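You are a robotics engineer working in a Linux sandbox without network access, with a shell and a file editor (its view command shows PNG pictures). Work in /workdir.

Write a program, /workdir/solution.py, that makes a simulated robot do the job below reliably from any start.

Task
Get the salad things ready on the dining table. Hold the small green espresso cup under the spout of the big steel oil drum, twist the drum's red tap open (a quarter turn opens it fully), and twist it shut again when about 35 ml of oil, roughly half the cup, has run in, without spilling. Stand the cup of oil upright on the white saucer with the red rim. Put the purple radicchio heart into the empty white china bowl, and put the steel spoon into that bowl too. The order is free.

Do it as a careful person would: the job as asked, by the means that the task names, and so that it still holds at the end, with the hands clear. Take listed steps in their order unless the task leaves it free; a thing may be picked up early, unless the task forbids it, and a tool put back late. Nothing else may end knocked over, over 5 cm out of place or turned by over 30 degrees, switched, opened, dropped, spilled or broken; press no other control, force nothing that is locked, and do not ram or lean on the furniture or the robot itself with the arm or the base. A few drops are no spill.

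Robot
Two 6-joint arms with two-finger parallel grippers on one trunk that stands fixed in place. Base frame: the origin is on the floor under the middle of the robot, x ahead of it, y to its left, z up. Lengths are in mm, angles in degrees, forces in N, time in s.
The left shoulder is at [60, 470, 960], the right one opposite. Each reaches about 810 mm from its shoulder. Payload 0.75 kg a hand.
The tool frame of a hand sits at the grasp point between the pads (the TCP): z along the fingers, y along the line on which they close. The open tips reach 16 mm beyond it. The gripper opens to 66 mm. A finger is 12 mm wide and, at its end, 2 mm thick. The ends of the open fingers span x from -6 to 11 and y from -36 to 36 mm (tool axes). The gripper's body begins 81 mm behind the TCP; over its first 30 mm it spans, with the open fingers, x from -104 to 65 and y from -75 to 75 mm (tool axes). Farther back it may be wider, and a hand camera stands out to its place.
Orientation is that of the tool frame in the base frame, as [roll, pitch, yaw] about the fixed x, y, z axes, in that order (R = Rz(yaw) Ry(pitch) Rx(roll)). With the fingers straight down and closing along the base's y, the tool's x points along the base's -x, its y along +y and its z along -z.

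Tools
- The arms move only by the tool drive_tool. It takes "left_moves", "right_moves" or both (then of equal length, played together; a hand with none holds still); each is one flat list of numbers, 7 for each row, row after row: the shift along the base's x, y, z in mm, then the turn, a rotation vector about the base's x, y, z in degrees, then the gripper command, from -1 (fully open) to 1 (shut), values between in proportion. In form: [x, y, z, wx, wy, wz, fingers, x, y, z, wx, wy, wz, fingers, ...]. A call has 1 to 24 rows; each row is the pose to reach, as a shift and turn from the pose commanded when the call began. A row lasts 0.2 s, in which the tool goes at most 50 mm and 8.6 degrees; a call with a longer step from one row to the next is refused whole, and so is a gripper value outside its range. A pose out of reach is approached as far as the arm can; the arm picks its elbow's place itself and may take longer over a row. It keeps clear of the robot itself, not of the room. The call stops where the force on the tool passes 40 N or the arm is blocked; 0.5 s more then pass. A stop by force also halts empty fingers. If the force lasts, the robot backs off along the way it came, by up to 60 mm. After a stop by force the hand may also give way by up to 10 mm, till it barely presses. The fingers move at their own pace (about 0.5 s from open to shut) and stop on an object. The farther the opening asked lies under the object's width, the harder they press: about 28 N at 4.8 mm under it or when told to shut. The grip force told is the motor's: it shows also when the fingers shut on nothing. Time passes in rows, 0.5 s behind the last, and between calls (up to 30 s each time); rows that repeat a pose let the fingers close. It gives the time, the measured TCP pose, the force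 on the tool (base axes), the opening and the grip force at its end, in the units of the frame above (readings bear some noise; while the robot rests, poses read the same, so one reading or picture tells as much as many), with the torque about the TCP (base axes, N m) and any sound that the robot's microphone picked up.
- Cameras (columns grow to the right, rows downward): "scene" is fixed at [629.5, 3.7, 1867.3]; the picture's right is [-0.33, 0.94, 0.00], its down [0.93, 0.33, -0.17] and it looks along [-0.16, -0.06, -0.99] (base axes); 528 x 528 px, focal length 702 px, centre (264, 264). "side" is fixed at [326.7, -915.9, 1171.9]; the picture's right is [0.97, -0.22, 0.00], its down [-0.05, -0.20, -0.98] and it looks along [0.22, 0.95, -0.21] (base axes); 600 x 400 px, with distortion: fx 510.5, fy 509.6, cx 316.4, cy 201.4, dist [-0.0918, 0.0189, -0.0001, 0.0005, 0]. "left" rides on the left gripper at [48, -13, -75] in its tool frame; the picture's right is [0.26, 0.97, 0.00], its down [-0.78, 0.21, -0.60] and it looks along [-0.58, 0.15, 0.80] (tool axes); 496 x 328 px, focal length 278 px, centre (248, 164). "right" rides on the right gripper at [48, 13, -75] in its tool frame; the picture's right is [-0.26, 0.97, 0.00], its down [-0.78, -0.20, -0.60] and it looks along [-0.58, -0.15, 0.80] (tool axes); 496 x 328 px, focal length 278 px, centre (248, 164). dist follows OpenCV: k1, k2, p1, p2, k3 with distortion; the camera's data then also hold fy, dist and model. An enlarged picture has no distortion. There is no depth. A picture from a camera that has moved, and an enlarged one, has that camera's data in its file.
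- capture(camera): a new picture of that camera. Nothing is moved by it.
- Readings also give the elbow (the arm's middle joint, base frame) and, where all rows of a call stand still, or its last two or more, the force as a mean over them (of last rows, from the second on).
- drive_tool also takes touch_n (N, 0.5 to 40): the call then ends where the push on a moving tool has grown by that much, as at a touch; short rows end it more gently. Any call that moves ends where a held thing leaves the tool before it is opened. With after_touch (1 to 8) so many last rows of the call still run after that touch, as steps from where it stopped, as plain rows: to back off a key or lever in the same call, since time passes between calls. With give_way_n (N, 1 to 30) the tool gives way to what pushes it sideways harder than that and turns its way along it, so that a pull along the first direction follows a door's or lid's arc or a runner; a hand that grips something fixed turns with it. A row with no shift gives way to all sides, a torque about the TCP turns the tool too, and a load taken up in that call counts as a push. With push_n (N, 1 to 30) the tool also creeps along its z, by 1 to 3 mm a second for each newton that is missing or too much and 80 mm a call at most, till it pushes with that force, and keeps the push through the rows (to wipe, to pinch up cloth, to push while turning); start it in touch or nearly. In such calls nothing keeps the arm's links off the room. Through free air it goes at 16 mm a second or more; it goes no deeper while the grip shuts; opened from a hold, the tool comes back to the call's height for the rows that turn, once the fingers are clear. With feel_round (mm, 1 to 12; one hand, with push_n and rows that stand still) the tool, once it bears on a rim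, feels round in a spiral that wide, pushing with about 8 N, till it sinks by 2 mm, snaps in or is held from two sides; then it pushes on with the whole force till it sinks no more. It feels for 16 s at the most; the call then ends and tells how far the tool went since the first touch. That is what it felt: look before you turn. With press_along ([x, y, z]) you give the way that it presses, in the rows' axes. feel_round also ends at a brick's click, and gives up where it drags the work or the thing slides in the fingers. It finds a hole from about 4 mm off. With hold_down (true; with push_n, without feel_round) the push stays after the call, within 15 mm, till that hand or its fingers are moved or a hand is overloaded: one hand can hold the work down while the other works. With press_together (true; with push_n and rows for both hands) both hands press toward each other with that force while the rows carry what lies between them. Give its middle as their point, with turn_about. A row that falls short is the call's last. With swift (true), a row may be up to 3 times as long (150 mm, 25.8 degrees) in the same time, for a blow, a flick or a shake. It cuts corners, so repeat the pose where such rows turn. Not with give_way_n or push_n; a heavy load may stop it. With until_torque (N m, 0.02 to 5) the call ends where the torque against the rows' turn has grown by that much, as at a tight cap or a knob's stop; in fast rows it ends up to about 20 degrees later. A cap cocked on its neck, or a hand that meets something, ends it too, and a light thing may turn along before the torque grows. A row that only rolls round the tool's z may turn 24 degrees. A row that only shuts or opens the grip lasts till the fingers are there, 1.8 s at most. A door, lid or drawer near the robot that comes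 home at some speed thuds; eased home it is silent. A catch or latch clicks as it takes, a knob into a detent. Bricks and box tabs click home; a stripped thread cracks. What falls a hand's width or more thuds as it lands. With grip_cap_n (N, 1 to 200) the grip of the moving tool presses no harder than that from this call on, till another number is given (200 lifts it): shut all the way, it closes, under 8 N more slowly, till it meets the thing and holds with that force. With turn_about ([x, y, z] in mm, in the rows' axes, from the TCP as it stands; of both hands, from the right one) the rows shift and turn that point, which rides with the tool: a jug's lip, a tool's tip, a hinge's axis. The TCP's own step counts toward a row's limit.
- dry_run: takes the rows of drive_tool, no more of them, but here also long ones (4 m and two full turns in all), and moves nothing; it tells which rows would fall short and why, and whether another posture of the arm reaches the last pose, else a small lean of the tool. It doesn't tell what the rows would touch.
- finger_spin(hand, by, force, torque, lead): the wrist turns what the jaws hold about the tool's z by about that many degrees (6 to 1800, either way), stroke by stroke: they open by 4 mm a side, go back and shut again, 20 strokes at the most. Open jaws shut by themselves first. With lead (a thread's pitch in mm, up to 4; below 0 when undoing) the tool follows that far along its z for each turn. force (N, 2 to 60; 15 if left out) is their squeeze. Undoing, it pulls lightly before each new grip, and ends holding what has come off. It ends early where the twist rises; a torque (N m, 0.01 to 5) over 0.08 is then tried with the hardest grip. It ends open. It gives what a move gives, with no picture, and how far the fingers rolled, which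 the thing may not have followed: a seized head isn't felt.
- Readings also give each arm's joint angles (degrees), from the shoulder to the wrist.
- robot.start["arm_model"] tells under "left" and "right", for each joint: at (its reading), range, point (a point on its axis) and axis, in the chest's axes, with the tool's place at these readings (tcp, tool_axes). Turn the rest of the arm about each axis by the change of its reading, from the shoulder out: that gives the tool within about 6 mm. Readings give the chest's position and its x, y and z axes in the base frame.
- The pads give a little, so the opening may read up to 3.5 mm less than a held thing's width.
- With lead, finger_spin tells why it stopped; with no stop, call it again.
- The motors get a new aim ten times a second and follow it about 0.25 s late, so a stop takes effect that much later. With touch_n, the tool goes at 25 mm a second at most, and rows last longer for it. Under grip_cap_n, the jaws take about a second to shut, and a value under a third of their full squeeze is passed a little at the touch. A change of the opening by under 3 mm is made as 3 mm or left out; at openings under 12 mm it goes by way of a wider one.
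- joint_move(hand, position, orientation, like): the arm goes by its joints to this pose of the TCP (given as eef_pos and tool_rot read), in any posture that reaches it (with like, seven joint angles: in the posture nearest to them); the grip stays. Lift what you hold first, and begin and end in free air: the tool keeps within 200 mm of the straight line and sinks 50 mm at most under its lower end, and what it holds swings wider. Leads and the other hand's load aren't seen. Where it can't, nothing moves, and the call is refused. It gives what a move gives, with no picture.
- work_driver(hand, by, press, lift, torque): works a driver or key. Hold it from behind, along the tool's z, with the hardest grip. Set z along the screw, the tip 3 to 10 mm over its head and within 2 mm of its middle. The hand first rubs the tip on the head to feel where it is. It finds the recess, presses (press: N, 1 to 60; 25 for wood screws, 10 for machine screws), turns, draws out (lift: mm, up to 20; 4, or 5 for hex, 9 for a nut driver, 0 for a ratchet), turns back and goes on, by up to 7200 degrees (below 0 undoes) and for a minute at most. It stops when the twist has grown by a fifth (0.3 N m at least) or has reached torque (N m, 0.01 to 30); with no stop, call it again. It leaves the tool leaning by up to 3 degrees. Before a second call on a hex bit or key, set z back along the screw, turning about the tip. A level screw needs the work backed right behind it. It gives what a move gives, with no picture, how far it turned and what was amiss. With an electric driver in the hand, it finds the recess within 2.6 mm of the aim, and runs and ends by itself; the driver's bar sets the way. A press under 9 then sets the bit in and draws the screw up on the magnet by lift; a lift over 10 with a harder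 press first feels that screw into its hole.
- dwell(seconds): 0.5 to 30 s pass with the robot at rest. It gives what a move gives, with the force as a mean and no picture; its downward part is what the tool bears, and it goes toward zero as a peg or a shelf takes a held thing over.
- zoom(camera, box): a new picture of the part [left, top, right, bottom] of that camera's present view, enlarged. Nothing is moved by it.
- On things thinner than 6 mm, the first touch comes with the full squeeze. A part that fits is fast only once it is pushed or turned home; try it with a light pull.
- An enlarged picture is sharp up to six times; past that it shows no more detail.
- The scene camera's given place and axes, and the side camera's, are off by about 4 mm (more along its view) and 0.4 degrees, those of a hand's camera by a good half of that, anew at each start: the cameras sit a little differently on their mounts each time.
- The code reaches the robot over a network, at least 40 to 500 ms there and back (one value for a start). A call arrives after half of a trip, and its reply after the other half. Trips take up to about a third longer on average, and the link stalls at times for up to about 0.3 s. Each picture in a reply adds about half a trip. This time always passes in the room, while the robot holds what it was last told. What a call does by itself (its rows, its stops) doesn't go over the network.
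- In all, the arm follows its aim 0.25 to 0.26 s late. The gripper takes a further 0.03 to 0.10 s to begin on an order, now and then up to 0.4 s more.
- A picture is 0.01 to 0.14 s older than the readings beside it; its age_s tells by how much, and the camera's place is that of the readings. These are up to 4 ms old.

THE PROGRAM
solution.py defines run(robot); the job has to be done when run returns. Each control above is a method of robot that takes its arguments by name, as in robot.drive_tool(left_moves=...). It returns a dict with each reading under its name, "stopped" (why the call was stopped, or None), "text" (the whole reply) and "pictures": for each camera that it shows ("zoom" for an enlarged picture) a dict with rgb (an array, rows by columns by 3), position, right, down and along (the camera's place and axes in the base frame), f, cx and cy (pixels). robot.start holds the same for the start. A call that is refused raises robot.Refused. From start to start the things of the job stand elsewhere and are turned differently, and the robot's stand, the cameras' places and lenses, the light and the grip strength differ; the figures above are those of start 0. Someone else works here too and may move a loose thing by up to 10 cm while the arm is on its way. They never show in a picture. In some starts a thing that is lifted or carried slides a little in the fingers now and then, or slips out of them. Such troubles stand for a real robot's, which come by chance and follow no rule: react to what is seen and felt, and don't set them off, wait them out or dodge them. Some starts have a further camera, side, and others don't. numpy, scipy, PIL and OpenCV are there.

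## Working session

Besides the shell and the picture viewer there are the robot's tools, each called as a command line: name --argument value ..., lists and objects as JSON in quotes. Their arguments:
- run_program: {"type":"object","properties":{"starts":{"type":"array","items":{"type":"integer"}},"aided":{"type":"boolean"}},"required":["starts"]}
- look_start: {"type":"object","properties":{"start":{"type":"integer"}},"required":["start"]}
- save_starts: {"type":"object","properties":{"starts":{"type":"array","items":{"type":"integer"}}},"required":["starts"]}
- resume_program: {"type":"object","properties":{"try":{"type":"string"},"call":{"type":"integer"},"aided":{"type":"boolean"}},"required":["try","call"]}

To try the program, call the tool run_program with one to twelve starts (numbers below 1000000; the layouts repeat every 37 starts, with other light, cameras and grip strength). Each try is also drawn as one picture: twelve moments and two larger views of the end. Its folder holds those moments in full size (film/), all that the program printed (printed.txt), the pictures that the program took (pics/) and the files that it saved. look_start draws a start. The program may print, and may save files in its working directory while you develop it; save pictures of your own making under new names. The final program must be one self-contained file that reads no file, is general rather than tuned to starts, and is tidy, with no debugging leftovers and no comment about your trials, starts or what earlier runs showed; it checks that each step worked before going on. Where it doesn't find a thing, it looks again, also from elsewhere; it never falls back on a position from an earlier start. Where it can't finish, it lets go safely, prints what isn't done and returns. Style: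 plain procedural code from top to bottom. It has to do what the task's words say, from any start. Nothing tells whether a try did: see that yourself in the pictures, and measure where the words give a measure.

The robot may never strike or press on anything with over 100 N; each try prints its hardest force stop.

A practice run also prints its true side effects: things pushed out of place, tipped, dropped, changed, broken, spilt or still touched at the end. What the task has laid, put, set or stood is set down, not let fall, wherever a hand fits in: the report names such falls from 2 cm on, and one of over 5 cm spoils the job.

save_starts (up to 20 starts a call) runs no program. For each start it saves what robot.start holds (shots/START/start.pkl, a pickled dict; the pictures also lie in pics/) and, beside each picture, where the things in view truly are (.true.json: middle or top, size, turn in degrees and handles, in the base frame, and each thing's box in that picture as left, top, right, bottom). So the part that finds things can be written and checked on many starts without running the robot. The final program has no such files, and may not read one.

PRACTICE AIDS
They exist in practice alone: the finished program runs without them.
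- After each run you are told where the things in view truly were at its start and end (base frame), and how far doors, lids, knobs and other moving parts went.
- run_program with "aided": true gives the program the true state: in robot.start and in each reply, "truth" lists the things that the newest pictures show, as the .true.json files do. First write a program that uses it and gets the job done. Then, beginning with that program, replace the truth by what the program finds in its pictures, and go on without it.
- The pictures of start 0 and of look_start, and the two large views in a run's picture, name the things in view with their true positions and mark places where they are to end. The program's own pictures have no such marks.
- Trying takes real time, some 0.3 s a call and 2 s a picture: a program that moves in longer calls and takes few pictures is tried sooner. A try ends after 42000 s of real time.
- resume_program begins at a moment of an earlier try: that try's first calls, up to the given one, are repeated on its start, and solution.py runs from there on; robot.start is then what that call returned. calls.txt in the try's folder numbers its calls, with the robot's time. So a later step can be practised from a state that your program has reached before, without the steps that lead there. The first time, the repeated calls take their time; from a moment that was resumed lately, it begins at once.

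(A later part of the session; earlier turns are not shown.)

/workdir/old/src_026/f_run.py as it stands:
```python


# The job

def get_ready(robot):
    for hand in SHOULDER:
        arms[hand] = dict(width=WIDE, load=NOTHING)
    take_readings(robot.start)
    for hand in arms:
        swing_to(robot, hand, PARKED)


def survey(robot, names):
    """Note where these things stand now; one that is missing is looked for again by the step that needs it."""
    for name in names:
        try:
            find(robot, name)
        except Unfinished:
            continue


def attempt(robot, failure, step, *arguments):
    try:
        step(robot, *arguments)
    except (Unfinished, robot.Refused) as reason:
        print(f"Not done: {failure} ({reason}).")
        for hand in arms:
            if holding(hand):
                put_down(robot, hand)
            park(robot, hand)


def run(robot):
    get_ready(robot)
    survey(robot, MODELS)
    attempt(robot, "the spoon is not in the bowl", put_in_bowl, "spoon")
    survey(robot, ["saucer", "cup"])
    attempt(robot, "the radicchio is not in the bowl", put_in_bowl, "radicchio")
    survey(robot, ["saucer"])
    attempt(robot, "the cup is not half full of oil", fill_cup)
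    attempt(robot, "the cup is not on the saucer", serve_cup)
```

```bash
cd /workdir && cat src/c_plan.py src/f_run.py && cat mk.sh wrap.py
```

```text
# Planning

ROOMY = 20.0

# The hand behind its fingers, as ranges of x, y and z in the tool frame: rails, cameras and wrist.
HAND_BODY = [((-35, 32), (-74, 74), (-96, -88)), ((-22, 22), (-74, 74), (-88, -66)), ((44, 65), (-25, 25), (-94, -72)),
             ((-107, -57), (-23, 23), (-135, -95)), ((-30, 28), (-35, 35), (-220, -96))]

# Obstacles, as ranges of x, y and z and a corner radius in each thing's own frame. The tap's frame also holds
# what stands around it: pipe, spout, drum, block, fruit bowl and two chair backs.
BLOCKS = {
    "cup": [((-28, 28), (-28, 28), (-26, 26), 28), ((20, 50), (-5, 5), (-16, 21), 4)],
    "saucer": [((-58, 58), (-58, 58), (-13, 2), 58)],
    "radicchio": [((-35, 35), (-28, 28), (-26, 24), 28)],
    "spoon": [((-94, 31), (-6, 6), (-9, 6), 5), ((31, 95), (-20, 20), (-9, 8), 19)],
    "bowl": [((-101, 101), (-101, 101), (-74, 4), 101)],
    "lever": [((-65, 53), (-8, 8), (-14, 6), 0), ((-65, 12), (-9, 9), (-32, -14), 0), ((-7, 7), (-7, 7), (-52, -32), 7),
              ((-325, -61), (-132, 132), (-114, 326), 132), ((-330, -58), (-136, 136), (-114, -63), 0),
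              ((-325, 25), (180, 530), (-114, 106), 175), ((-380, 38), (-320, -262), (-900, -12), 0),
              ((322, 385), (190, 600), (-900, -30), 0)],
}
BOWL_WALL = [(0, -67), (40, -67), (62, -52), (72, -34), (80, -7), (100, 3)]


def hand_parts(width):
    """The hand as blocks of eight corners in the tool frame, the two fingers first."""
    tip, middle, root = (grid(xs, np.add(ys, width / 2), [z]) for xs, ys, z in
                         (((-7, 8), (0, 3), 16), ((-29, 27), (7, 24), -45), ((-22, 22), (7, 25), -66)))
    fingers = [np.vstack(ends) * [1, side, 1] for ends in ((tip, middle), (middle, root)) for side in (1, -1)]
    return fingers + [grid(*ranges) for ranges in HAND_BODY]


def hand_points(width):
    points = []
    for corners in hand_parts(width):
        block = corners.reshape(2, 2, 2, 3)
        for _ in range(3):
            block = np.moveaxis(np.linspace(*block, int(length(block[1] - block[0]).max() / 22) + 2), 0, 2)
        points.append(block.reshape(-1, 3))
    return np.vstack(points)


def corner_distance(a, b):
    return np.sqrt(np.maximum(a, 0) ** 2 + np.maximum(b, 0) ** 2) + np.minimum(np.maximum(a, b), 0)


def distances_to(name, points):
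    """Signed distances from points to each block of a thing."""
    p = np.moveaxis(local(points, things[name]), -1, 0).astype(np.float32, order="C")
    distances = []
    for *ranges, radius in BLOCKS[name]:
        x, y, z = (np.abs(at - (low + high) / 2) - (high - low) / 2 for at, (low, high) in zip(p, ranges))
        distances.append(corner_distance(corner_distance(x + radius, y + radius) - radius, z))
    if name == "bowl":
        out = np.hypot(p[0], p[1])
        over = [((p[2] - z0) * (r1 - r0) - (out - r0) * (z1 - z0)) / float(np.hypot(r1 - r0, z1 - z0))
                for (r0, z0), (r1, z1) in zip(BOWL_WALL, BOWL_WALL[1:])]
        distances = [np.max([distances[0], np.min(over[:-1], 0), over[-1]], 0)]
    return distances


def clearances(points, skip=()):
    """How near a cloud of points comes to the table and to each obstacle."""
    distances = [d for name in things if name not in skip for d in distances_to(name, points)]
    return np.array([d.min(-1) for d in [points[..., 2] - TABLE, *distances]])


def crowding(points, skip=(), room=ROOMY):
    return np.sum(np.maximum(room - clearances(points, skip), 0) ** 2, 0)


def strain(hand, tcp, axes):
    """Zero for a pose well within the arm's reach; it rises steeply to about 700 at the limit, and on beyond it."""
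    q = arm_joints(hand, tcp, axes)
    excess = np.maximum(6 - joint_room(q), 0) + length(arm_pose(hand, q)[0] - tcp) / 3
    return 6 * excess ** 2 + 0.4 * excess ** 4


def best_of(cost, bounds):
    found = differential_evolution(lambda x: cost(*x), bounds, strategy="randtobest1bin", popsize=20, maxiter=70, tol=0.0,
                                   recombination=0.9, seed=0, polish=False, vectorized=True, updating="deferred")
    return found.x, found.fun


def way_out(axes):
    """The direction in which a hand backs away: between straight up and back along its fingers."""
    return unit(UP - axes[..., 2])


def arc_to(hand, q, pace):
    """A path by the joints that leans the arm back on the way, as far as it takes to pass over things."""
    arm = arms[hand]
    points = np.vstack([hand_points(arm["gap"]), arm["load"]])
    t = eased(int(max(length(arm_pose(hand, q)[0] - arm["tcp"]) / 22, np.abs(q - arm["joints"]).max() / 4) / pace) + 4)
    for lean in range(0, 40, 5):
        path = arm["joints"] + t * (q - arm["joints"]) - np.sin(np.pi * t) * [0, lean, 0, 0, 0, 0, 0]
        room = clearances(spread(points, *arm_pose(hand, np.vstack([arm["joints"], path]))))
        if np.all(room.min(1) > np.minimum(room[:, [0, -1]].min(1) - 3, 30)):
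            break
    return path


def travel(robot, hand, q):
    return persist(robot, hand, lambda pace: arc_to(hand, q, pace))


def park(robot, hand):
    if np.abs(arms[hand]["joints"] - PARKED).max() > 6:
        travel(robot, hand, PARKED)
        arms[hand]["sag"] = USUAL_SAG
        swing_to(robot, hand, PARKED)


# The job

def get_ready(robot):
    for hand in SHOULDER:
        arms[hand] = dict(width=WIDE, load=NOTHING, sag=USUAL_SAG)
    take_readings(robot.start)
    for hand, arm in arms.items():
        arm["aim"] = arm["joints"] - arm["sag"]
        swing_to(robot, hand, PARKED)
        park(robot, hand)


def survey(robot, names):
    """Note where these things stand now; one that is missing is looked for again by the step that needs it."""
    for name in names:
        try:
            find(robot, name)
        except Unfinished:
            continue


def attempt(robot, failure, step, *arguments):
    try:
        step(robot, *arguments)
    except (Unfinished, robot.Refused) as reason:
        print(f"Not done: {failure} ({reason}).")
        for hand in arms:
            if len(arms[hand]["load"]):
                put_down(robot, hand)
            park(robot, hand)


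def run(robot):
    get_ready(robot)
    survey(robot, MODELS)
    attempt(robot, "the spoon is not in the bowl", put_in_bowl, "spoon")
    survey(robot, ["saucer", "cup"])
    attempt(robot, "the radicchio is not in the bowl", put_in_bowl, "radicchio")
    survey(robot, ["saucer"])
    attempt(robot, "the cup is not half full of oil", fill_cup)
    attempt(robot, "the cup is not on the saucer", serve_cup)
#!/bin/sh
# mk.sh [trial.py]  -> solution.py with the development wrapper
cat src/*.py wrap.py $1 > solution.py && python -c "import solution"


# ---- development wrapper ----
import traceback, time as _time
from PIL import Image
np.set_printoptions(precision=1,suppress=True,linewidth=220)
NAMES={'cup':'espresso cup','saucer':'saucer','radicchio':'radicchio heart','bowl':'china bowl','spoon':'spoon','lever':'oil tap'}
D={'n':0,'t':0,'T':{},'k':0}
def true_pose(n):
    t=D['T'].get(NAMES[n])
    if t is None: return None
    c=np.array(t['centre'],float); yaw=t.get('yaw',0)
    if n=='cup': c=c-11*level(yaw)
    if n=='saucer': c[2]=803
    if n=='bowl': c[2]=864
    if n=='radicchio': yaw+=90
    if n=='lever': c=np.array([*t['pivot'][:2],904.]); yaw=225+t['now']
    return np.r_[c,wrap(yaw),t.get('tilt',0),0]
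def say(*a):
    with open('log.txt','a') as f: print(f"[{D['n']} {D['t']:.0f}s]",*a,file=f)
class Proxy:
    def __init__(s,r): s.r=r; s.start=D['start']=r.start; s.Refused=r.Refused; s.note(r.start)
    def note(s,rep):
        D['t']=rep.get('clock',D['t'])
        if 'left_force' in rep: D['rep']=rep
        for t in rep.get('truth') or []: D['T'][t['name']]=t
    def __getattr__(s,k):
        def f(**kw):
            D['n']+=1
            try: rep=getattr(s.r,k)(**kw)
            except s.Refused as e: say('REFUSED',k,str(e)[:300]); raise
            s.note(rep)
            if rep.get('stopped'): say('STOPPED',k,rep['stopped'])
            if 'out of reach' in rep.get('text',''): say('SHORT',[l for l in rep['text'].split('\n') if 'out of reach' in l])
            if k in ('drive_tool','dry_run','joint_move'):
                with open('text.txt','a') as f: f.write(f"[{D['n']}] {rep.get('text')}\n")
            for key in rep:
                if 'sound' in key and rep[key]: say('SOUND',rep[key])
            return rep
        return f
def overlay(tag,p,model,x,size=260):
    rad=size_of(model)+20
    v=facing(p,x[:3],rad,2*rad/size); im=np.clip(v['rgb'],0,255).astype(np.uint8); im[~v['seen']]=im[~v['seen']]//2+np.uint8([0,0,70])
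    for a in project(v,placed(contour(v,model,x)[0],x)): cv2.circle(im,(int(a.real),int(a.imag)),1,(0,255,255),-1)
    D['k']+=1; Image.fromarray(cv2.resize(im,(size,size))).save(f"o{D['n']:03d}_{D['k']:02d}_{tag}.png")
def hook(name,after):
    f=globals()[name]
    def g(*a,**k):
        r=f(*a,**k); after(r,*a,**k); return r
    globals()[name]=g
def diff(x,n):
    t=true_pose(n)
    return '' if t is None else f'true {t[:5]} err {x[:3]-t[:3]}'
def _near(r,p,m,*a,**k):
    n=([n for n in MODELS if MODELS[n] is m]+['cup'])[0]; say('near',n,r[0],f'q{r[1]:.2f}',diff(r[0],n)); overlay(n,p,m,r[0])
hook('find_near',_near)
def _table(r,p,n,c,reach,grain):
    if reach<400 or r[1]<.5: say('top',n,r[0][:4],f'q{r[1]:.2f}',diff(r[0],n))
    if reach<400 and r[1]<.8: overlay('top'+n,p,MODELS[n],r[0])
hook('find_on_table',_table)
def hdr(axes): return Rotation.from_matrix(axes).as_euler('ZYZ',degrees=True)-[0,90,0]
def _follow(r,robot,hand,path,*a,**k):
    t,R=arm_pose(hand,path[-1]); A=arms[hand]
    say(' ',hand[0],len(path),'at',A['tcp'],hdr(A['axes']).round(),'err',A['tcp']-t,f"rot {length(turn_of(A['axes']@R.T)):.1f} gap {A['gap']:.1f}",'q',A['joints'].round()[[0,1,3,4,5,6]],'F',np.round(D['rep'][hand+'_force']),'sag',A['sag'][[1,3]],'' if r else 'STOP')
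hook('follow',_follow)
hook('grip',lambda r,robot,hand,n,*a: say('grip',n,r,arms[hand]['gap'],'bias',arms[hand].get('bias',[0])[0]))
hook('touch_down',lambda r,*a: say('touch',r))
hook('lies_in_bowl',lambda r,robot,n: say('in bowl',n,r,things.get(n),D['T'].get(NAMES[n])))
hook('stands_on_saucer',lambda r,robot: say('on saucer',r,things.get('cup'),D['T'].get(NAMES['cup'])))
hook('straddle',lambda r,*a: say('straddle',r))
hook('one_by_one',lambda r,*a: say('ONE BY ONE'))
hook('turn_cup',lambda r,*a: say('TURNED CUP'))
hook('fit',lambda r,p,m,x,g,doubt,*a: say('bowlfit',r[0],f'q{r[1]:.2f}') if list(doubt)==[5,5,0.1,10,5,5] else None)
hook('fork_slant',lambda r: say('slant',r))
def _oil(r,p,cup):
    e=local(p['position'],cup)-25*UP
    say('OIL',round(r,1),cup,f'elev {np.degrees(np.arctan2(e[2],length(e[:2]))):.0f}',D['T'].get(NAMES['cup'])); overlay('oil',p,CUP_RIM,cup,400); keep('oil',p)
hook('oil_in',_oil)
hook('twist_tap',lambda r,robot,lv,sl,h: say('twist',h,r))
hook('feel_lever',lambda r,*a: say('felt',r,'scene',things['lever'],'true',true_pose('lever')))
hook('cup_offset',lambda r,*a: say('cup offset',r))
def _swivel(r,robot,hand,q,offs,*a):
    A=arms[hand]; say('  swivel',hand[0],np.array(offs),f'-> {r:.1f}','at',A['tcp'],f"gap {A['gap']:.1f}",'dq',(A['joints']-q).round(2).tolist(),'F',np.round(D['rep'][hand+'_force']),'tap',(D['T'].get('oil tap') or {}).get('now'),(D['T'].get('oil tap') or {}).get('pivot'))
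hook('swivel',_swivel)
_run=run
def run(robot):
    try: (globals().get('trial') or _run)(Proxy(robot))
    except Exception: say(traceback.format_exc()); print('CRASH',traceback.format_exc()[-300:])
    say('end')
import pickle
def dump(tag):
    pickle.dump((arms,things,D['start'],oil),open(f"state_{D['n']:03d}_{tag}.pkl",'wb'))
def restore(robot,path):
    import glob
    f=glob.glob('/workdir/runs/'+path+'*.pkl')[0]
    a,t,s,o=pickle.load(open(f,'rb')); oil.update(o); arms.update(a); things.update(t); robot.start=D['start']=s; D['n']=int(f.split('state_')[1][:3])
for _n in ('survey','put_in_bowl','pick_cup','stand_beside_spout','hold_under_spout','work_tap','fill_cup','feel_lever','measure_oil'):
    if _n in globals(): hook(_n,lambda r,*a,_n=_n,**k: dump(_n))
def keep(tag,p):
    pickle.dump((p,dict(D['T']),dict(things),{h:dict(arms[h]) for h in arms}),open(f"k{D['n']:03d}_{tag}.pkl",'wb'))
```

```bash
cd /workdir && cat src/d_handle.py
```

```text
# Handling

LOOKOUTS = (("right", 45.0), ("right", 22.0), ("left", -48.0))
SPOON = np.vstack([SPOON_HEAD[::4] + [0, 0, 3], [[63, 0, -4]], np.linspace([26, 0, 6], [-94, 0, -7], 13)])

# The grip force, the least and the most opening of a good hold, and the shape that the hand then carries.
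# A spoon that rolls onto its edge is held well, though the fingers then read as shut.
HOLDS = {"spoon": (20.0, -5.0, 12.0, SPOON), "radicchio": (6.0, 42.0, 64.5, RADICCHIO[::5]),
         "cup": (15.0, 46.0, 58.0, CUP_BODY[::3])}


def holding(hand):
    arm = arms[hand]
    return len(arm["load"]) > 0 and arm["gap"] > arm["held_gap"] - 18


def find(robot, name):
    """Look for a thing where it last was, then all over the table: from above, and failing that from the hands."""
    last = things.pop(name, None)
    if last is not None and seen_from_above(robot, name, last):
        return
    free = [hand for hand in arms if not holding(hand)]
    for hand in free:
        park(robot, hand)
    if any(seen_from_above(robot, name, x) for x, _ in search_table(look(robot, "scene"), name)):
        return
    for hand, heading in [lookout for lookout in LOOKOUTS if lookout[0] in free]:
        travel(robot, hand, arm_joints(hand, SHOULDER[hand] + 430 * level(heading) + 50 * UP, tool_axes(heading, 90.0)))
        picture = look(robot, hand)
        x, quality = next(search_table(picture, name))
        park(robot, hand)
        if seen_from_above(robot, name, x):
            return
        if quality > MODELS[name]["sure"]:
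            things[name] = upright(x[:3], handle_yaw(picture, x) if name == "cup" else x[3])
            return
    raise Unfinished(f"the {name} was not found")


def carried(tcp, axes, before, after):
    """A tool pose moved along with a thing."""
    return placed(local(tcp, before), after), axes_of(after) @ axes_of(before).T @ axes


def back_away(robot, hand, by):
    tcp, axes = pose(hand)
    return move(robot, hand, tcp + by * way_out(axes), free=False)


def close_in(robot, hand, name, tcp, axes, views):
    """Look at a thing from each view, its place in the tool frame; gives the planned grasp as the arm must read it."""
    seen = things[name]
    travel(robot, hand, arm_joints(hand, tcp - axes @ views[0] + 45 * way_out(axes), axes))
    for view, reach in zip(views, (45.0, 15.0)):
        goal, goal_axes = carried(tcp, axes, things[name], seen)
        if not move(robot, hand, goal - goal_axes @ view, goal_axes, width=WIDE):
            return None
        seen, quality = find_near(look(robot, hand), MODELS[name], seen, reach)
        if quality < 0.55:
            return None
    return carried(tcp, axes, things[name], seen)


def touch_down(robot, hand, depth):
    """Sink by up to depth until the hand, or what it holds, bears on something; then ease off."""
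    tcp, axes = pose(hand)
    for sunk in np.arange(8.0, depth + 8.0, 6.0):
        before = arms[hand]["tcp"][2]
        moved = follow(robot, hand, line(hand, tcp - sunk * UP, axes, 3.0), free=False)
        if not moved or (sunk > 8 and arms[hand]["tcp"][2] > max(tcp[2] - sunk + 5.5, before - 2.5)):
            follow(robot, hand, [arms[hand]["joints"]] * 2, free=False)
            return True
    return False


def grip(robot, hand, name, tcp, axes):
    """Shut the fingers on a thing at a planned grasp; if the opening fits, it becomes the hand's load."""
    arm = arms[hand]
    force, least, most, shape = HOLDS[name]
    if not least < set_fingers(robot, hand, 0.0, 8, grip_cap_n=force) < most:
        return False
    arm.update(load=(placed(shape, things.pop(name)) - tcp) @ axes, held_gap=arm["gap"],
               bias=(arm["tcp"] - tcp, axes.T @ arm["axes"]))
    return True


def as_read(hand, tcp, axes):
    """What the arm must read to be at a true pose, going by what it read when it gripped its load."""
    shift, twist = arms[hand]["bias"]
    return tcp + shift, axes @ twist


def let_go(robot, hand, width=WIDE, by=70.0):
    set_fingers(robot, hand, width)
    arms[hand]["load"] = NOTHING
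    back_away(robot, hand, by)


def put_down(robot, hand):
    """Set down what the hand still holds, where it is, and take the hand away."""
    if holding(hand):
        touch_down(robot, hand, 250.0)
    let_go(robot, hand)
    park(robot, hand)


# The spoon and the radicchio

SPOON_OPENING = 34.0
SPOON_VIEW = np.array([-65.0, 0.0, 85.0])


def radicchio_grasp():
    """The radicchio barely fits between the fingers, and it pops out unless their tips get past its middle."""
    radicchio = things["radicchio"]

    def grasp(heading, dip, roll, short, high):
        axes = tool_axes(heading, dip, roll)
        return radicchio[:3] - short[..., None] * axes[..., 2] + high[..., None] * UP, axes

    def cost(heading, dip, roll, short, high):
        tcp, axes = grasp(heading, dip, roll, short, high)
        width = 2 * length(axes[..., 1] @ axes_of(radicchio) * RADICCHIO_RADII)
        crowd = sum(crowding(spread(hand_points(WIDE), tcp - back * axes[..., 2], axes), ["radicchio"], 15.0)
                    for back in (0, 50))
        return (crowd + strain("right", tcp - 0.5 * short[..., None] * axes[..., 2], axes)
                + 25 * np.maximum(width - 59.5, 0) ** 2 + 4 * short ** 2 + 4 * high ** 2 + 0.02 * (roll ** 2 + (dip - 60) ** 2))

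    bearing = heading_of(radicchio[:3] - SHOULDER["right"])
    return grasp(*best_of(cost, [(bearing - 60, bearing + 60), (20, 80), (-40, 40), (0, 16), (0, 8)])[0])


def pick_radicchio(robot):
    tcp, axes = radicchio_grasp()
    goal = close_in(robot, "right", "radicchio", tcp, axes, [(-8, 0, 58), (-3, 0, 26)])
    return goal and move(robot, "right", *goal, step=8.0, free=False) and grip(robot, "right", "radicchio", tcp, axes)


def spoon_grasp():
    spoon = things["spoon"]

    def grasp(along, lean, sideways, flip):
        axes = euler("ZXY", spoon[3] + 180.0 * (flip > 0), sideways, 180 + lean)
        return placed([0, 0, 4], spoon) + along[..., None] * level(spoon[3]) - 5 * axes[..., 2], axes

    def cost(along, lean, sideways, flip):
        tcp, axes = grasp(along, lean, sideways, flip)
        return (crowding(spread(hand_points(SPOON_OPENING), tcp, axes), ["spoon"]) + strain("right", tcp + 30 * UP, axes)
                + strain("right", tcp + 10 * unit((tcp - SHOULDER["right"]) * [1, 1, 0]), axes)
                + strain("right", tcp - axes @ SPOON_VIEW, axes) + (along + 4) ** 2 + 0.1 * lean ** 2 + 0.3 * sideways ** 2
                + 0.003 * np.abs(arm_joints("right", tcp, axes)[..., 6]) ** 2)

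    return grasp(*best_of(cost, [(-30, 10), (-45, 45), (-35, 35), (-1, 1)])[0])


def pick_spoon(robot):
    """The fingertips go down to the table, and stay there as they close even if the hand leans to one side."""
    tcp, axes = spoon_grasp()
    goal = close_in(robot, "right", "spoon", tcp, axes, [SPOON_VIEW])
    return (goal and move(robot, "right", goal[0] + 35 * UP, goal[1], width=SPOON_OPENING)
            and move(robot, "right", goal[0] + 10 * UP, goal[1], step=10.0, free=False) and touch_down(robot, "right", 32.0)
            and move(robot, "right", pose("right")[0] - 9 * abs(axes[2, 1]) * UP, width=SPOON_OPENING - 18, free=False)
            and grip(robot, "right", "spoon", tcp, axes))


def place_in_bowl(name, width):
    """The pose that holds the load lowest in the bowl, its heavy end first, with the hand clear of everything."""
    load, bowl = arms["right"]["load"], things["bowl"]

    def release(heading, dip, roll, x, y, z):
        axes = tool_axes(heading, dip, roll)
        return bowl[:3] + np.stack([x, y, z], -1) - axes @ load.mean(0), axes

    def cost(heading, dip, roll, x, y, z):
        tcp, axes = release(heading, dip, roll, x, y, z)
        held = spread(load, tcp, axes)
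        return (4 * crowding(spread(hand_points(width), tcp, axes), room=13.0) + strain("right", *as_read("right", tcp, axes))
                + 20 * crowding(held, room=3.0) + 10 * crowding(held + 25 * way_out(axes)[:, None], room=5.0)
                + 0.1 * (x ** 2 + y ** 2) + 0.002 * roll ** 2 + 0.4 * (z + 54) ** 2 + 6 * z
                + 3 * held[:, :10, 2].mean(-1) * (name == "spoon"))

    bearing = heading_of(bowl[:3] - SHOULDER["right"])
    return release(*best_of(cost, [(bearing - 50, bearing + 50), (15, 90), (-170, 170), (-55, 55), (-55, 55), (-65, 15)])[0])


def lower_into_bowl(robot, name, width):
    """Carry the load over the bowl, make sure that the bowl is still there, and lower the load into it."""
    for _ in range(3):
        if not (back_away(robot, "right", 60.0) and holding("right")):
            return False
        bowl = things["bowl"]
        tcp, axes = as_read("right", *place_in_bowl(name, width))
        if not (travel(robot, "right", arm_joints("right", tcp + 85 * way_out(axes), axes)) and holding("right")):
            return False
        find(robot, "bowl")
        if length(things["bowl"][:3] - bowl[:3]) < 8:
            return move(robot, "right", tcp, axes, step=12.0, free=False)
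    return False


def lies_in_bowl(robot, name):
    find(robot, "bowl")
    bowl, model = things["bowl"], MODELS[name]
    picture = look(robot, "scene", bowl[:3], 170.0)
    slopes, sunk = ((10, 22, 34), 24) if name == "spoon" else ((0,), 40)
    guesses = [np.r_[bowl[:3] - sunk * UP, yaw, slope * level(yaw + 90)[:2]] for yaw in model["yaws"] for slope in slopes]
    x = search(picture, model, guesses, 70.0, 1.2, -UP)
    x, quality = fit(picture, model, x, x, [5, 5, 0.1, 10, 5, 5])
    if quality < 0.6 or length(placed(model["parts"][0][0].mean(0), x)[:2] - bowl[:2]) > 70:
        return False
    things[name] = x
    return True


def put_in_bowl(robot, name):
    pick, width = (pick_spoon, SPOON_OPENING) if name == "spoon" else (pick_radicchio, WIDE)
    for _ in range(5):
        find(robot, name)
        picked = pick(robot)
        if picked and not lower_into_bowl(robot, name, width) and holding("right"):
            touch_down(robot, "right", 250.0)
        let_go(robot, "right", width, 85.0)
        park(robot, "right")
        if picked and lies_in_bowl(robot, name):
            return
    raise Unfinished(f"the {name} could not be held")
```

```bash
cd /workdir && cat src/e_oil.py
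```

```text
# The cup

CUP_DIP = 30.0
SKEWS = np.arange(-46.0, 47.0, 2.0)
UNDER_SPOUT = np.array([4.0, -8.0, -88.0])
SLIDE = 40.0


def cup_grasp(centre, skew=0.0, dip=CUP_DIP):
    """The left hand on a cup, pointing away from its shoulder or skewed from that."""
    heading = heading_of(centre - SHOULDER["left"]) + skew
    return centre + 14 * UP - 2 * level(heading), tool_axes(heading, dip)


def skew_costs(centre, skip=(), dip=CUP_DIP):
    tcp, axes = cup_grasp(centre, SKEWS, dip)
    crowd = sum(crowding(spread(hand_points(WIDE), tcp - back * axes[..., 2], axes), skip) for back in (0, 50))
    return crowd + strain("left", tcp, axes) + 0.05 * SKEWS ** 2


def take_cup(robot, tcp, axes):
    goal = close_in(robot, "left", "cup", tcp, axes, [(-8, 0, 60), (-3, 0, 28)])
    return goal and move(robot, "left", *goal, step=8.0, free=False) and grip(robot, "left", "cup", tcp, axes)


def turn_cup(robot, centre):
    """Take the cup from above, where its handle is less in the way, and turn it on the spot."""
    costs = skew_costs(centre, ["cup"], 60.0)
    first, *_, last = np.tile(SKEWS[costs <= costs.min() + 70], 2)
    if take_cup(robot, *cup_grasp(centre, first, 60.0)) and lift_cup(robot, 10.0):
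        move(robot, "left", *as_read("left", *cup_grasp(centre + 10 * UP, last, 60.0)), step=10.0)
    put_down(robot, "left")


def pick_cup(robot):
    """Take the cup from the side, with its handle ahead of the fingers or between them."""
    for turns_left in (2, 1, 0):
        find(robot, "cup")
        cup = things["cup"]
        off = np.abs(wrap(cup[3] - heading_of(cup[:3] - SHOULDER["left"]) - SKEWS))
        plain = skew_costs(cup[:3], ["cup"])
        costs = plain + 3 * np.maximum(np.minimum(off - 42, 154 - off), 0) ** 2
        if costs.min() < plain.min() + 500 or not turns_left:
            break
        turn_cup(robot, cup[:3])
    clear_of_spout = length(cup[:2] - things["lever"][:2]) > 36
    return take_cup(robot, *cup_grasp(cup[:3], SKEWS[costs.argmin()])) and (clear_of_spout or slide_cup(robot, -SLIDE))


def upright_at(q, tcp, cup_axis):
    """Joint angles near q, with its twist of the forearm, that hold the cup upright at a point."""
    def misses(change):
        at, axes = arm_pose("left", q + change * [1, 1, 0, 1, 0, 1, 1])
        return np.r_[at - tcp, 100 * (axes @ cup_axis)[:2], 0.15 * change]

    return q + least_squares(misses, np.zeros(7), max_nfev=8).x * [1, 1, 0, 1, 0, 1, 1]


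def move_cup(robot, centre, skew=0.0):
    """Carry the cup to a place, in a line that bulges out round the tap as far as it must."""
    arm = arms["left"]
    grasp = cup_grasp(centre, skew)
    tcp, axes = as_read("left", *grasp)
    change = arm_joints("left", *grasp) - arm["joints"]
    t = eased(int(max(length(tcp - arm["tcp"]) / 8, np.abs(change).max() / 4)) + 2)
    guesses = arm["joints"] + t * change
    points = np.vstack([hand_points(arm["gap"]), arm["load"]])
    lines = [arm["tcp"] + t * (tcp - arm["tcp"]) + np.sin(np.pi * t) * bulge * level(things["lever"][3])
             for bulge in (0, 30, 60, 90)]
    crowd = [crowding(spread(points, tcps - arm["bias"][0], arm_pose("left", guesses)[1]), room=8.0).max() for tcps in lines]
    tcps = lines[np.argmin(np.add(crowd, [0, 20, 30, 40]))]
    return follow(robot, "left", [upright_at(q, at, axes[2]) for q, at in zip(guesses, tcps)]) and holding("left")


def lift_cup(robot, by):
    return move(robot, "left", pose("left")[0] + by * UP, step=8.0) and holding("left")


def slide_cup(robot, by):
    swivel(robot, "left", arms["left"]["joints"], by * eased(9)[:, 0])
    return holding("left")


def cup_offset(robot):
    """Where the cup's middle is, seen from the spout in the lever's frame."""
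    cup = from_above(robot, "cup", placed(UNDER_SPOUT + 3 * UP, things["lever"]))
    return np.full(2, np.inf) if cup is None else local(cup[:3], things["lever"])[:2]


def stand_beside_spout(robot):
    """Standing the cup there sets it upright and tells the table's height; it is then located and gripped anew."""
    under = placed(UNDER_SPOUT, things["lever"])
    beside = under - 58 * level(heading_of(under - SHOULDER["left"]))
    if not (lift_cup(robot, 26.0) and move_cup(robot, beside + 26 * UP) and lift_cup(robot, -14.0)
            and touch_down(robot, "left", 36.0) and holding("left")):
        return False
    set_fingers(robot, "left", WIDE)
    arms["left"]["load"] = NOTHING
    return seen_from_above(robot, "cup", beside) and grip(robot, "left", "cup", *cup_grasp(things["cup"][:3]))


def hold_under_spout(robot):
    """The spout is barely higher than the cup, so the cup is slid in from the front, just off the table."""
    out = placed(UNDER_SPOUT, things["lever"]) - SHOULDER["left"]
    front = SHOULDER["left"] + turn(-np.degrees(SLIDE / length(out[:2])) * UP) @ out
    standing = arms["left"]["tcp"][2]
    if not (lift_cup(robot, 8.0) and move_cup(robot, front + 6 * UP) and move_cup(robot, front + 3 * UP)):
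        return False
    trim_height(robot, "left", standing + 2.0)
    if slide_cup(robot, SLIDE) and length(cup_offset(robot) - UNDER_SPOUT[:2]) < 8:
        return True
    slide_cup(robot, -SLIDE)
    return False


# The tap

OIL_ML, MOST_AT_ONCE, USUAL_FLOW = 35.0, 15.0, 8.5
FORK, FORK_OPEN = 26.0, 38.0
OPEN_ANGLE = 36.0
FEEL, PRESS = 15.0, 19.0
WATCH = np.array([135.0, 95.0, 122.0])
CUP_INSIDE = np.array([[-22.0, 13.5], [-10.4, 22.0], [7.0, 23.9], [25.0, 24.9]])

oil = dict(ml=0.0, seconds=0.0)


def fork_pose(lever, slant, offset=(0.0, 0.0, 0.0)):
    """The right hand, camera on top, with its fingertips astride the lever or at an offset in the lever's frame."""
    skew, dip = slant
    axes = tool_axes(lever[3] + 180 + skew, dip, 180.0)
    tips = np.stack([36 - 0.22 * skew, -0.15 * skew, 0 * skew - 3], -1) + offset
    return placed(tips, lever) - 16 * axes[..., 2], axes


def fork_slant():
    """Skew and dip keep the right hand off the left one and its wrist bent; as much of them as the reach allows."""
    lever = things["lever"]
    least = np.clip(wrap(heading_of(lever[:3] - SHOULDER["right"]) - lever[3] + 180) + 7, 0, 17)

    def cost(skew, dip):
        return strain("right", *fork_pose(lever, (skew, dip), (-10, 0, 8))) - 10 * skew - 8 * dip

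    return best_of(cost, [(least, 18), (15, 30)])[0]


def watch_pose(lever, slant):
    """The right hand with its camera looking past the lever at the cup's far wall."""
    axes = tool_axes(lever[3] + 200 + slant[0] / 3, min(slant[1], 25.0), 180.0)
    return placed(WATCH, lever) - axes @ [48, 13, -75], axes


def unturned(lever):
    """A sighting of the lever with its known yaw, anchored where the fingers meet it."""
    yaw = things["lever"][3]
    return upright(placed([33, 0, 0], lever) - 33 * level(yaw), yaw)


def feel_lever(robot, slant):
    """The lever's place as the right arm reads it: seen from two places, and its top felt with the fingertips."""
    seen = things["lever"]
    for offset, reach in (((20, 25, 45), 35.0), ((0, 0, 34), 15.0)):
        move(robot, "right", *fork_pose(unturned(seen), slant, offset), step=12.0, width=54.0)
        picture = look(robot, "right")
        seen, quality = find_near(picture, MODELS["lever"], unturned(seen), reach)
        if quality < 0.55:
            return None
    move(robot, "right", *fork_pose(unturned(seen), slant, (0, 0, 34)), step=12.0)
    touched = set_fingers(robot, "right", 6.0, grip_cap_n=30.0) < 9 and touch_down(robot, "right", 42.0)
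    tcp, axes = pose("right")
    guess = upright([*seen[:2], (tcp + axes @ [-6.5, 0, 16])[2] - 6], seen[3])
    lever = unturned(fit(picture, MODELS["lever"], seen, guess, [10, 10, 0.1, 10, 1, 1])[0])
    move(robot, "right", tcp + 14 * UP, step=8.0, free=False)
    move(robot, "right", *fork_pose(lever, slant, (36, 6, 28)), step=12.0, width=FORK_OPEN)
    return lever if touched else None


def straddle(robot, lever, slant, out=0.0, aside=0.0):
    """Come in along the lever, a finger on either side of it, to an offset in its frame; false if the hand is off."""
    for offset in ((36, aside + 6, 0), (out, aside, 0)):
        tcp, axes = fork_pose(lever, slant, offset)
        move(robot, "right", tcp, axes, step=10.0, width=FORK_OPEN)
        trim_height(robot, "right", tcp[2])
        if np.any(np.abs((pose("right")[0] - tcp) @ axes_of(lever)) > [7.0, 7.0, 4.5]):
            return False
    return True


def press_shut(robot, q, stop, extra):
    """Push the lever against its stop, which is expected at a sideways offset from q; gives the offset reached."""
    return swivel(robot, "right", q, [stop - 3, stop + extra / 2] + [stop + extra] * 2, FORK)


def withdraw(robot, lever, slant):
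    swivel(robot, "right", arms["right"]["joints"], [-4.0] * 3, FORK_OPEN)
    move(robot, "right", *fork_pose(lever, slant, (36, 6, 0)), step=10.0)
    move(robot, "right", *watch_pose(lever, slant), step=15.0, width=WIDE)


def twist_tap(robot, lever, slant, rows):
    """Feel the stop, then swing the lever open, hold it for so many rows and swing it shut, all in one call."""
    if not straddle(robot, lever, slant):
        return False
    q = arms["right"]["joints"]
    stop = press_shut(robot, q, 4.0, FEEL)
    if not -8.0 < stop < FEEL - 2:
        return False
    tcp, axes = pose("right")
    arm = local(tcp + 16 * axes[:, 2], lever)[0] + 0.22 * slant[0]
    stroke = arm * np.tan(np.radians(OPEN_ANGLE)) + FORK - 8
    if swivel(robot, "right", q, stop + np.r_[-4, -0.6 * stroke, [-stroke] * (rows + 1), -0.5 * stroke, 2, PRESS, PRESS]) < stop:
        press_shut(robot, q, stop, PRESS + 6)
    return True


def make_sure_shut(robot, lever, slant):
    """Check the lever from above, noting any creep of the drum, and push harder at its end while it stands open."""
    for extra in PRESS + np.arange(4.0, 30.0, 6.0):
        withdraw(robot, lever, slant)
        seen = from_above(robot, "lever", things["lever"])
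        angle = 0.0
        if seen is not None:
            angle = wrap(seen[3] - things["lever"][3])
            lever[:2] += seen[:2] - things["lever"][:2]
            things["lever"][:2] = seen[:2]
            if angle < 2.0:
                return
        aside = 44 * np.sin(np.radians(angle))
        straddle(robot, lever, slant, 8 - angle / 3, aside)
        press_shut(robot, arms["right"]["joints"], aside + 4, extra)
    raise Unfinished("the tap could not be shut")


def oil_in(picture, cup):
    """Millilitres in the cup, from the height at which its far wall turns from white to the oil's olive."""
    heights = np.arange(-20.0, 22.0, 0.25)
    radii = np.interp(heights, *CUP_INSIDE.T)
    eye = local(picture["position"], cup)
    wall = radii[:, None, None] * level(heading_of(-eye) + np.arange(-70, 71, 2)) + heights[:, None, None] * UP
    at_rim = wall + (eye - wall) * (25.3 - wall[..., 2:]) / (eye[2] - wall[..., 2:])
    visible = length(at_rim[..., :2]) < 23
    visible = visible[6:] & visible[:-6]
    blue = np.log(sample(cv2.GaussianBlur(picture["rgb"][..., 2], (0, 0), 1.0), project(picture, placed(wall, cup))) + 10)
    score = np.sum(np.clip(blue[6:] - blue[:-6], -0.4, 0.4) * visible, 1) / np.maximum(visible.sum(1), 25)
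    if score.max() < 0.2:
        return 0.0
    return float(np.pi * np.sum(radii[:score.argmax() + 3] ** 2) * 0.25 / 1000 + 3.5)


def measure_oil(robot, lever):
    cup = upright(placed(UNDER_SPOUT + 8 * UP, lever))
    for _ in range(3):
        picture = look(robot, "right", cup[:3] + 20 * UP, 50.0, look(robot, "right"))
        seen = find_near(picture, CUP_RIM, cup, 35.0)[0]
        seen, quality = fit(picture, CUP_RIM, seen, upright(seen[:3]), [10, 10, 10, 0.1, 6, 6], 0.3)
        if quality > 0.5:
            return oil_in(picture, seen)
        move(robot, "right", pose("right")[0] + 12 * level(lever[3] + 90) + 6 * UP, step=12.0)
    raise Unfinished("the cup's inside could not be seen")


def draw_oil(robot, slant):
    """Let the oil in by brisk turns of the tap, each timed by what the earlier ones brought."""
    lever, flow = None, USUAL_FLOW
    for _ in range(10):
        if oil["ml"] > OIL_ML - 2.5 or oil["seconds"] > 9.0 or not holding("left") or length(cup_offset(robot)) > 18:
            return
        if lever is None:
            lever = feel_lever(robot, slant)
            continue
        if oil["seconds"]:
            flow = max(oil["ml"] / oil["seconds"], USUAL_FLOW / 2)
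        rows = int(np.clip(round(min(OIL_ML - oil["ml"], MOST_AT_ONCE) / flow / 0.2) - 1, 1, 16))
        twisted = twist_tap(robot, lever, slant, rows)
        make_sure_shut(robot, lever, slant)
        if twisted:
            oil["seconds"] += 0.2 * (rows + 1)
            oil["ml"] = measure_oil(robot, lever)
        else:
            lever = None


def work_tap(robot):
    """With the cup under the spout, bring the right hand to the tap, draw the oil, and take hand and cup away again."""
    slant = fork_slant()
    ready = arm_joints("right", *fork_pose(things["lever"], slant, (40, 40, 60)))
    try:
        if travel(robot, "right", np.r_[PARKED[:4], ready[4:]]) and travel(robot, "right", ready):
            draw_oil(robot, slant)
    finally:
        back_away(robot, "right", 90.0)
        park(robot, "right")
        if holding("left"):
            slide_cup(robot, -SLIDE)


def fill_cup(robot):
    for _ in range(4):
        find(robot, "lever")
        if pick_cup(robot) and stand_beside_spout(robot) and hold_under_spout(robot):
            work_tap(robot)
        if oil["ml"] > OIL_ML - 5:
            return
        put_down(robot, "left")
    raise Unfinished(f"about {oil['ml']:.0f} ml ran in")


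def set_on_saucer(robot):
    """Carry the cup over the saucer, centre it there by what the scene camera shows of both, and set it down."""
    if not lift_cup(robot, 22.0):
        return
    for _ in range(5):
        over = things["saucer"][:3] + 39 * UP
        skew = SKEWS[skew_costs(over - 18 * UP).argmin()]
        if not move_cup(robot, over, skew):
            return
        find(robot, "saucer")
        cup = from_above(robot, "cup", over)
        cup = over if cup is None else cup[:3]
        if length(things["saucer"][:2] - cup[:2]) < 5:
            lift_cup(robot, -6.0)
            return
        arms["left"]["bias"][0][:2] = (pose("left")[0] - cup_grasp(cup, skew)[0])[:2]
    raise Unfinished("the cup could not be centred over the saucer")


def stands_on_saucer(robot):
    find(robot, "saucer")
    return (seen_from_above(robot, "cup", things["saucer"][:3] + 21 * UP)
            and length(things["cup"][:2] - things["saucer"][:2]) < 14)


def serve_cup(robot):
    for _ in range(4):
        find(robot, "saucer")
        if holding("left") or pick_cup(robot):
            set_on_saucer(robot)
        put_down(robot, "left")
        if stands_on_saucer(robot):
            return
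    raise Unfinished("it could not be held")
```

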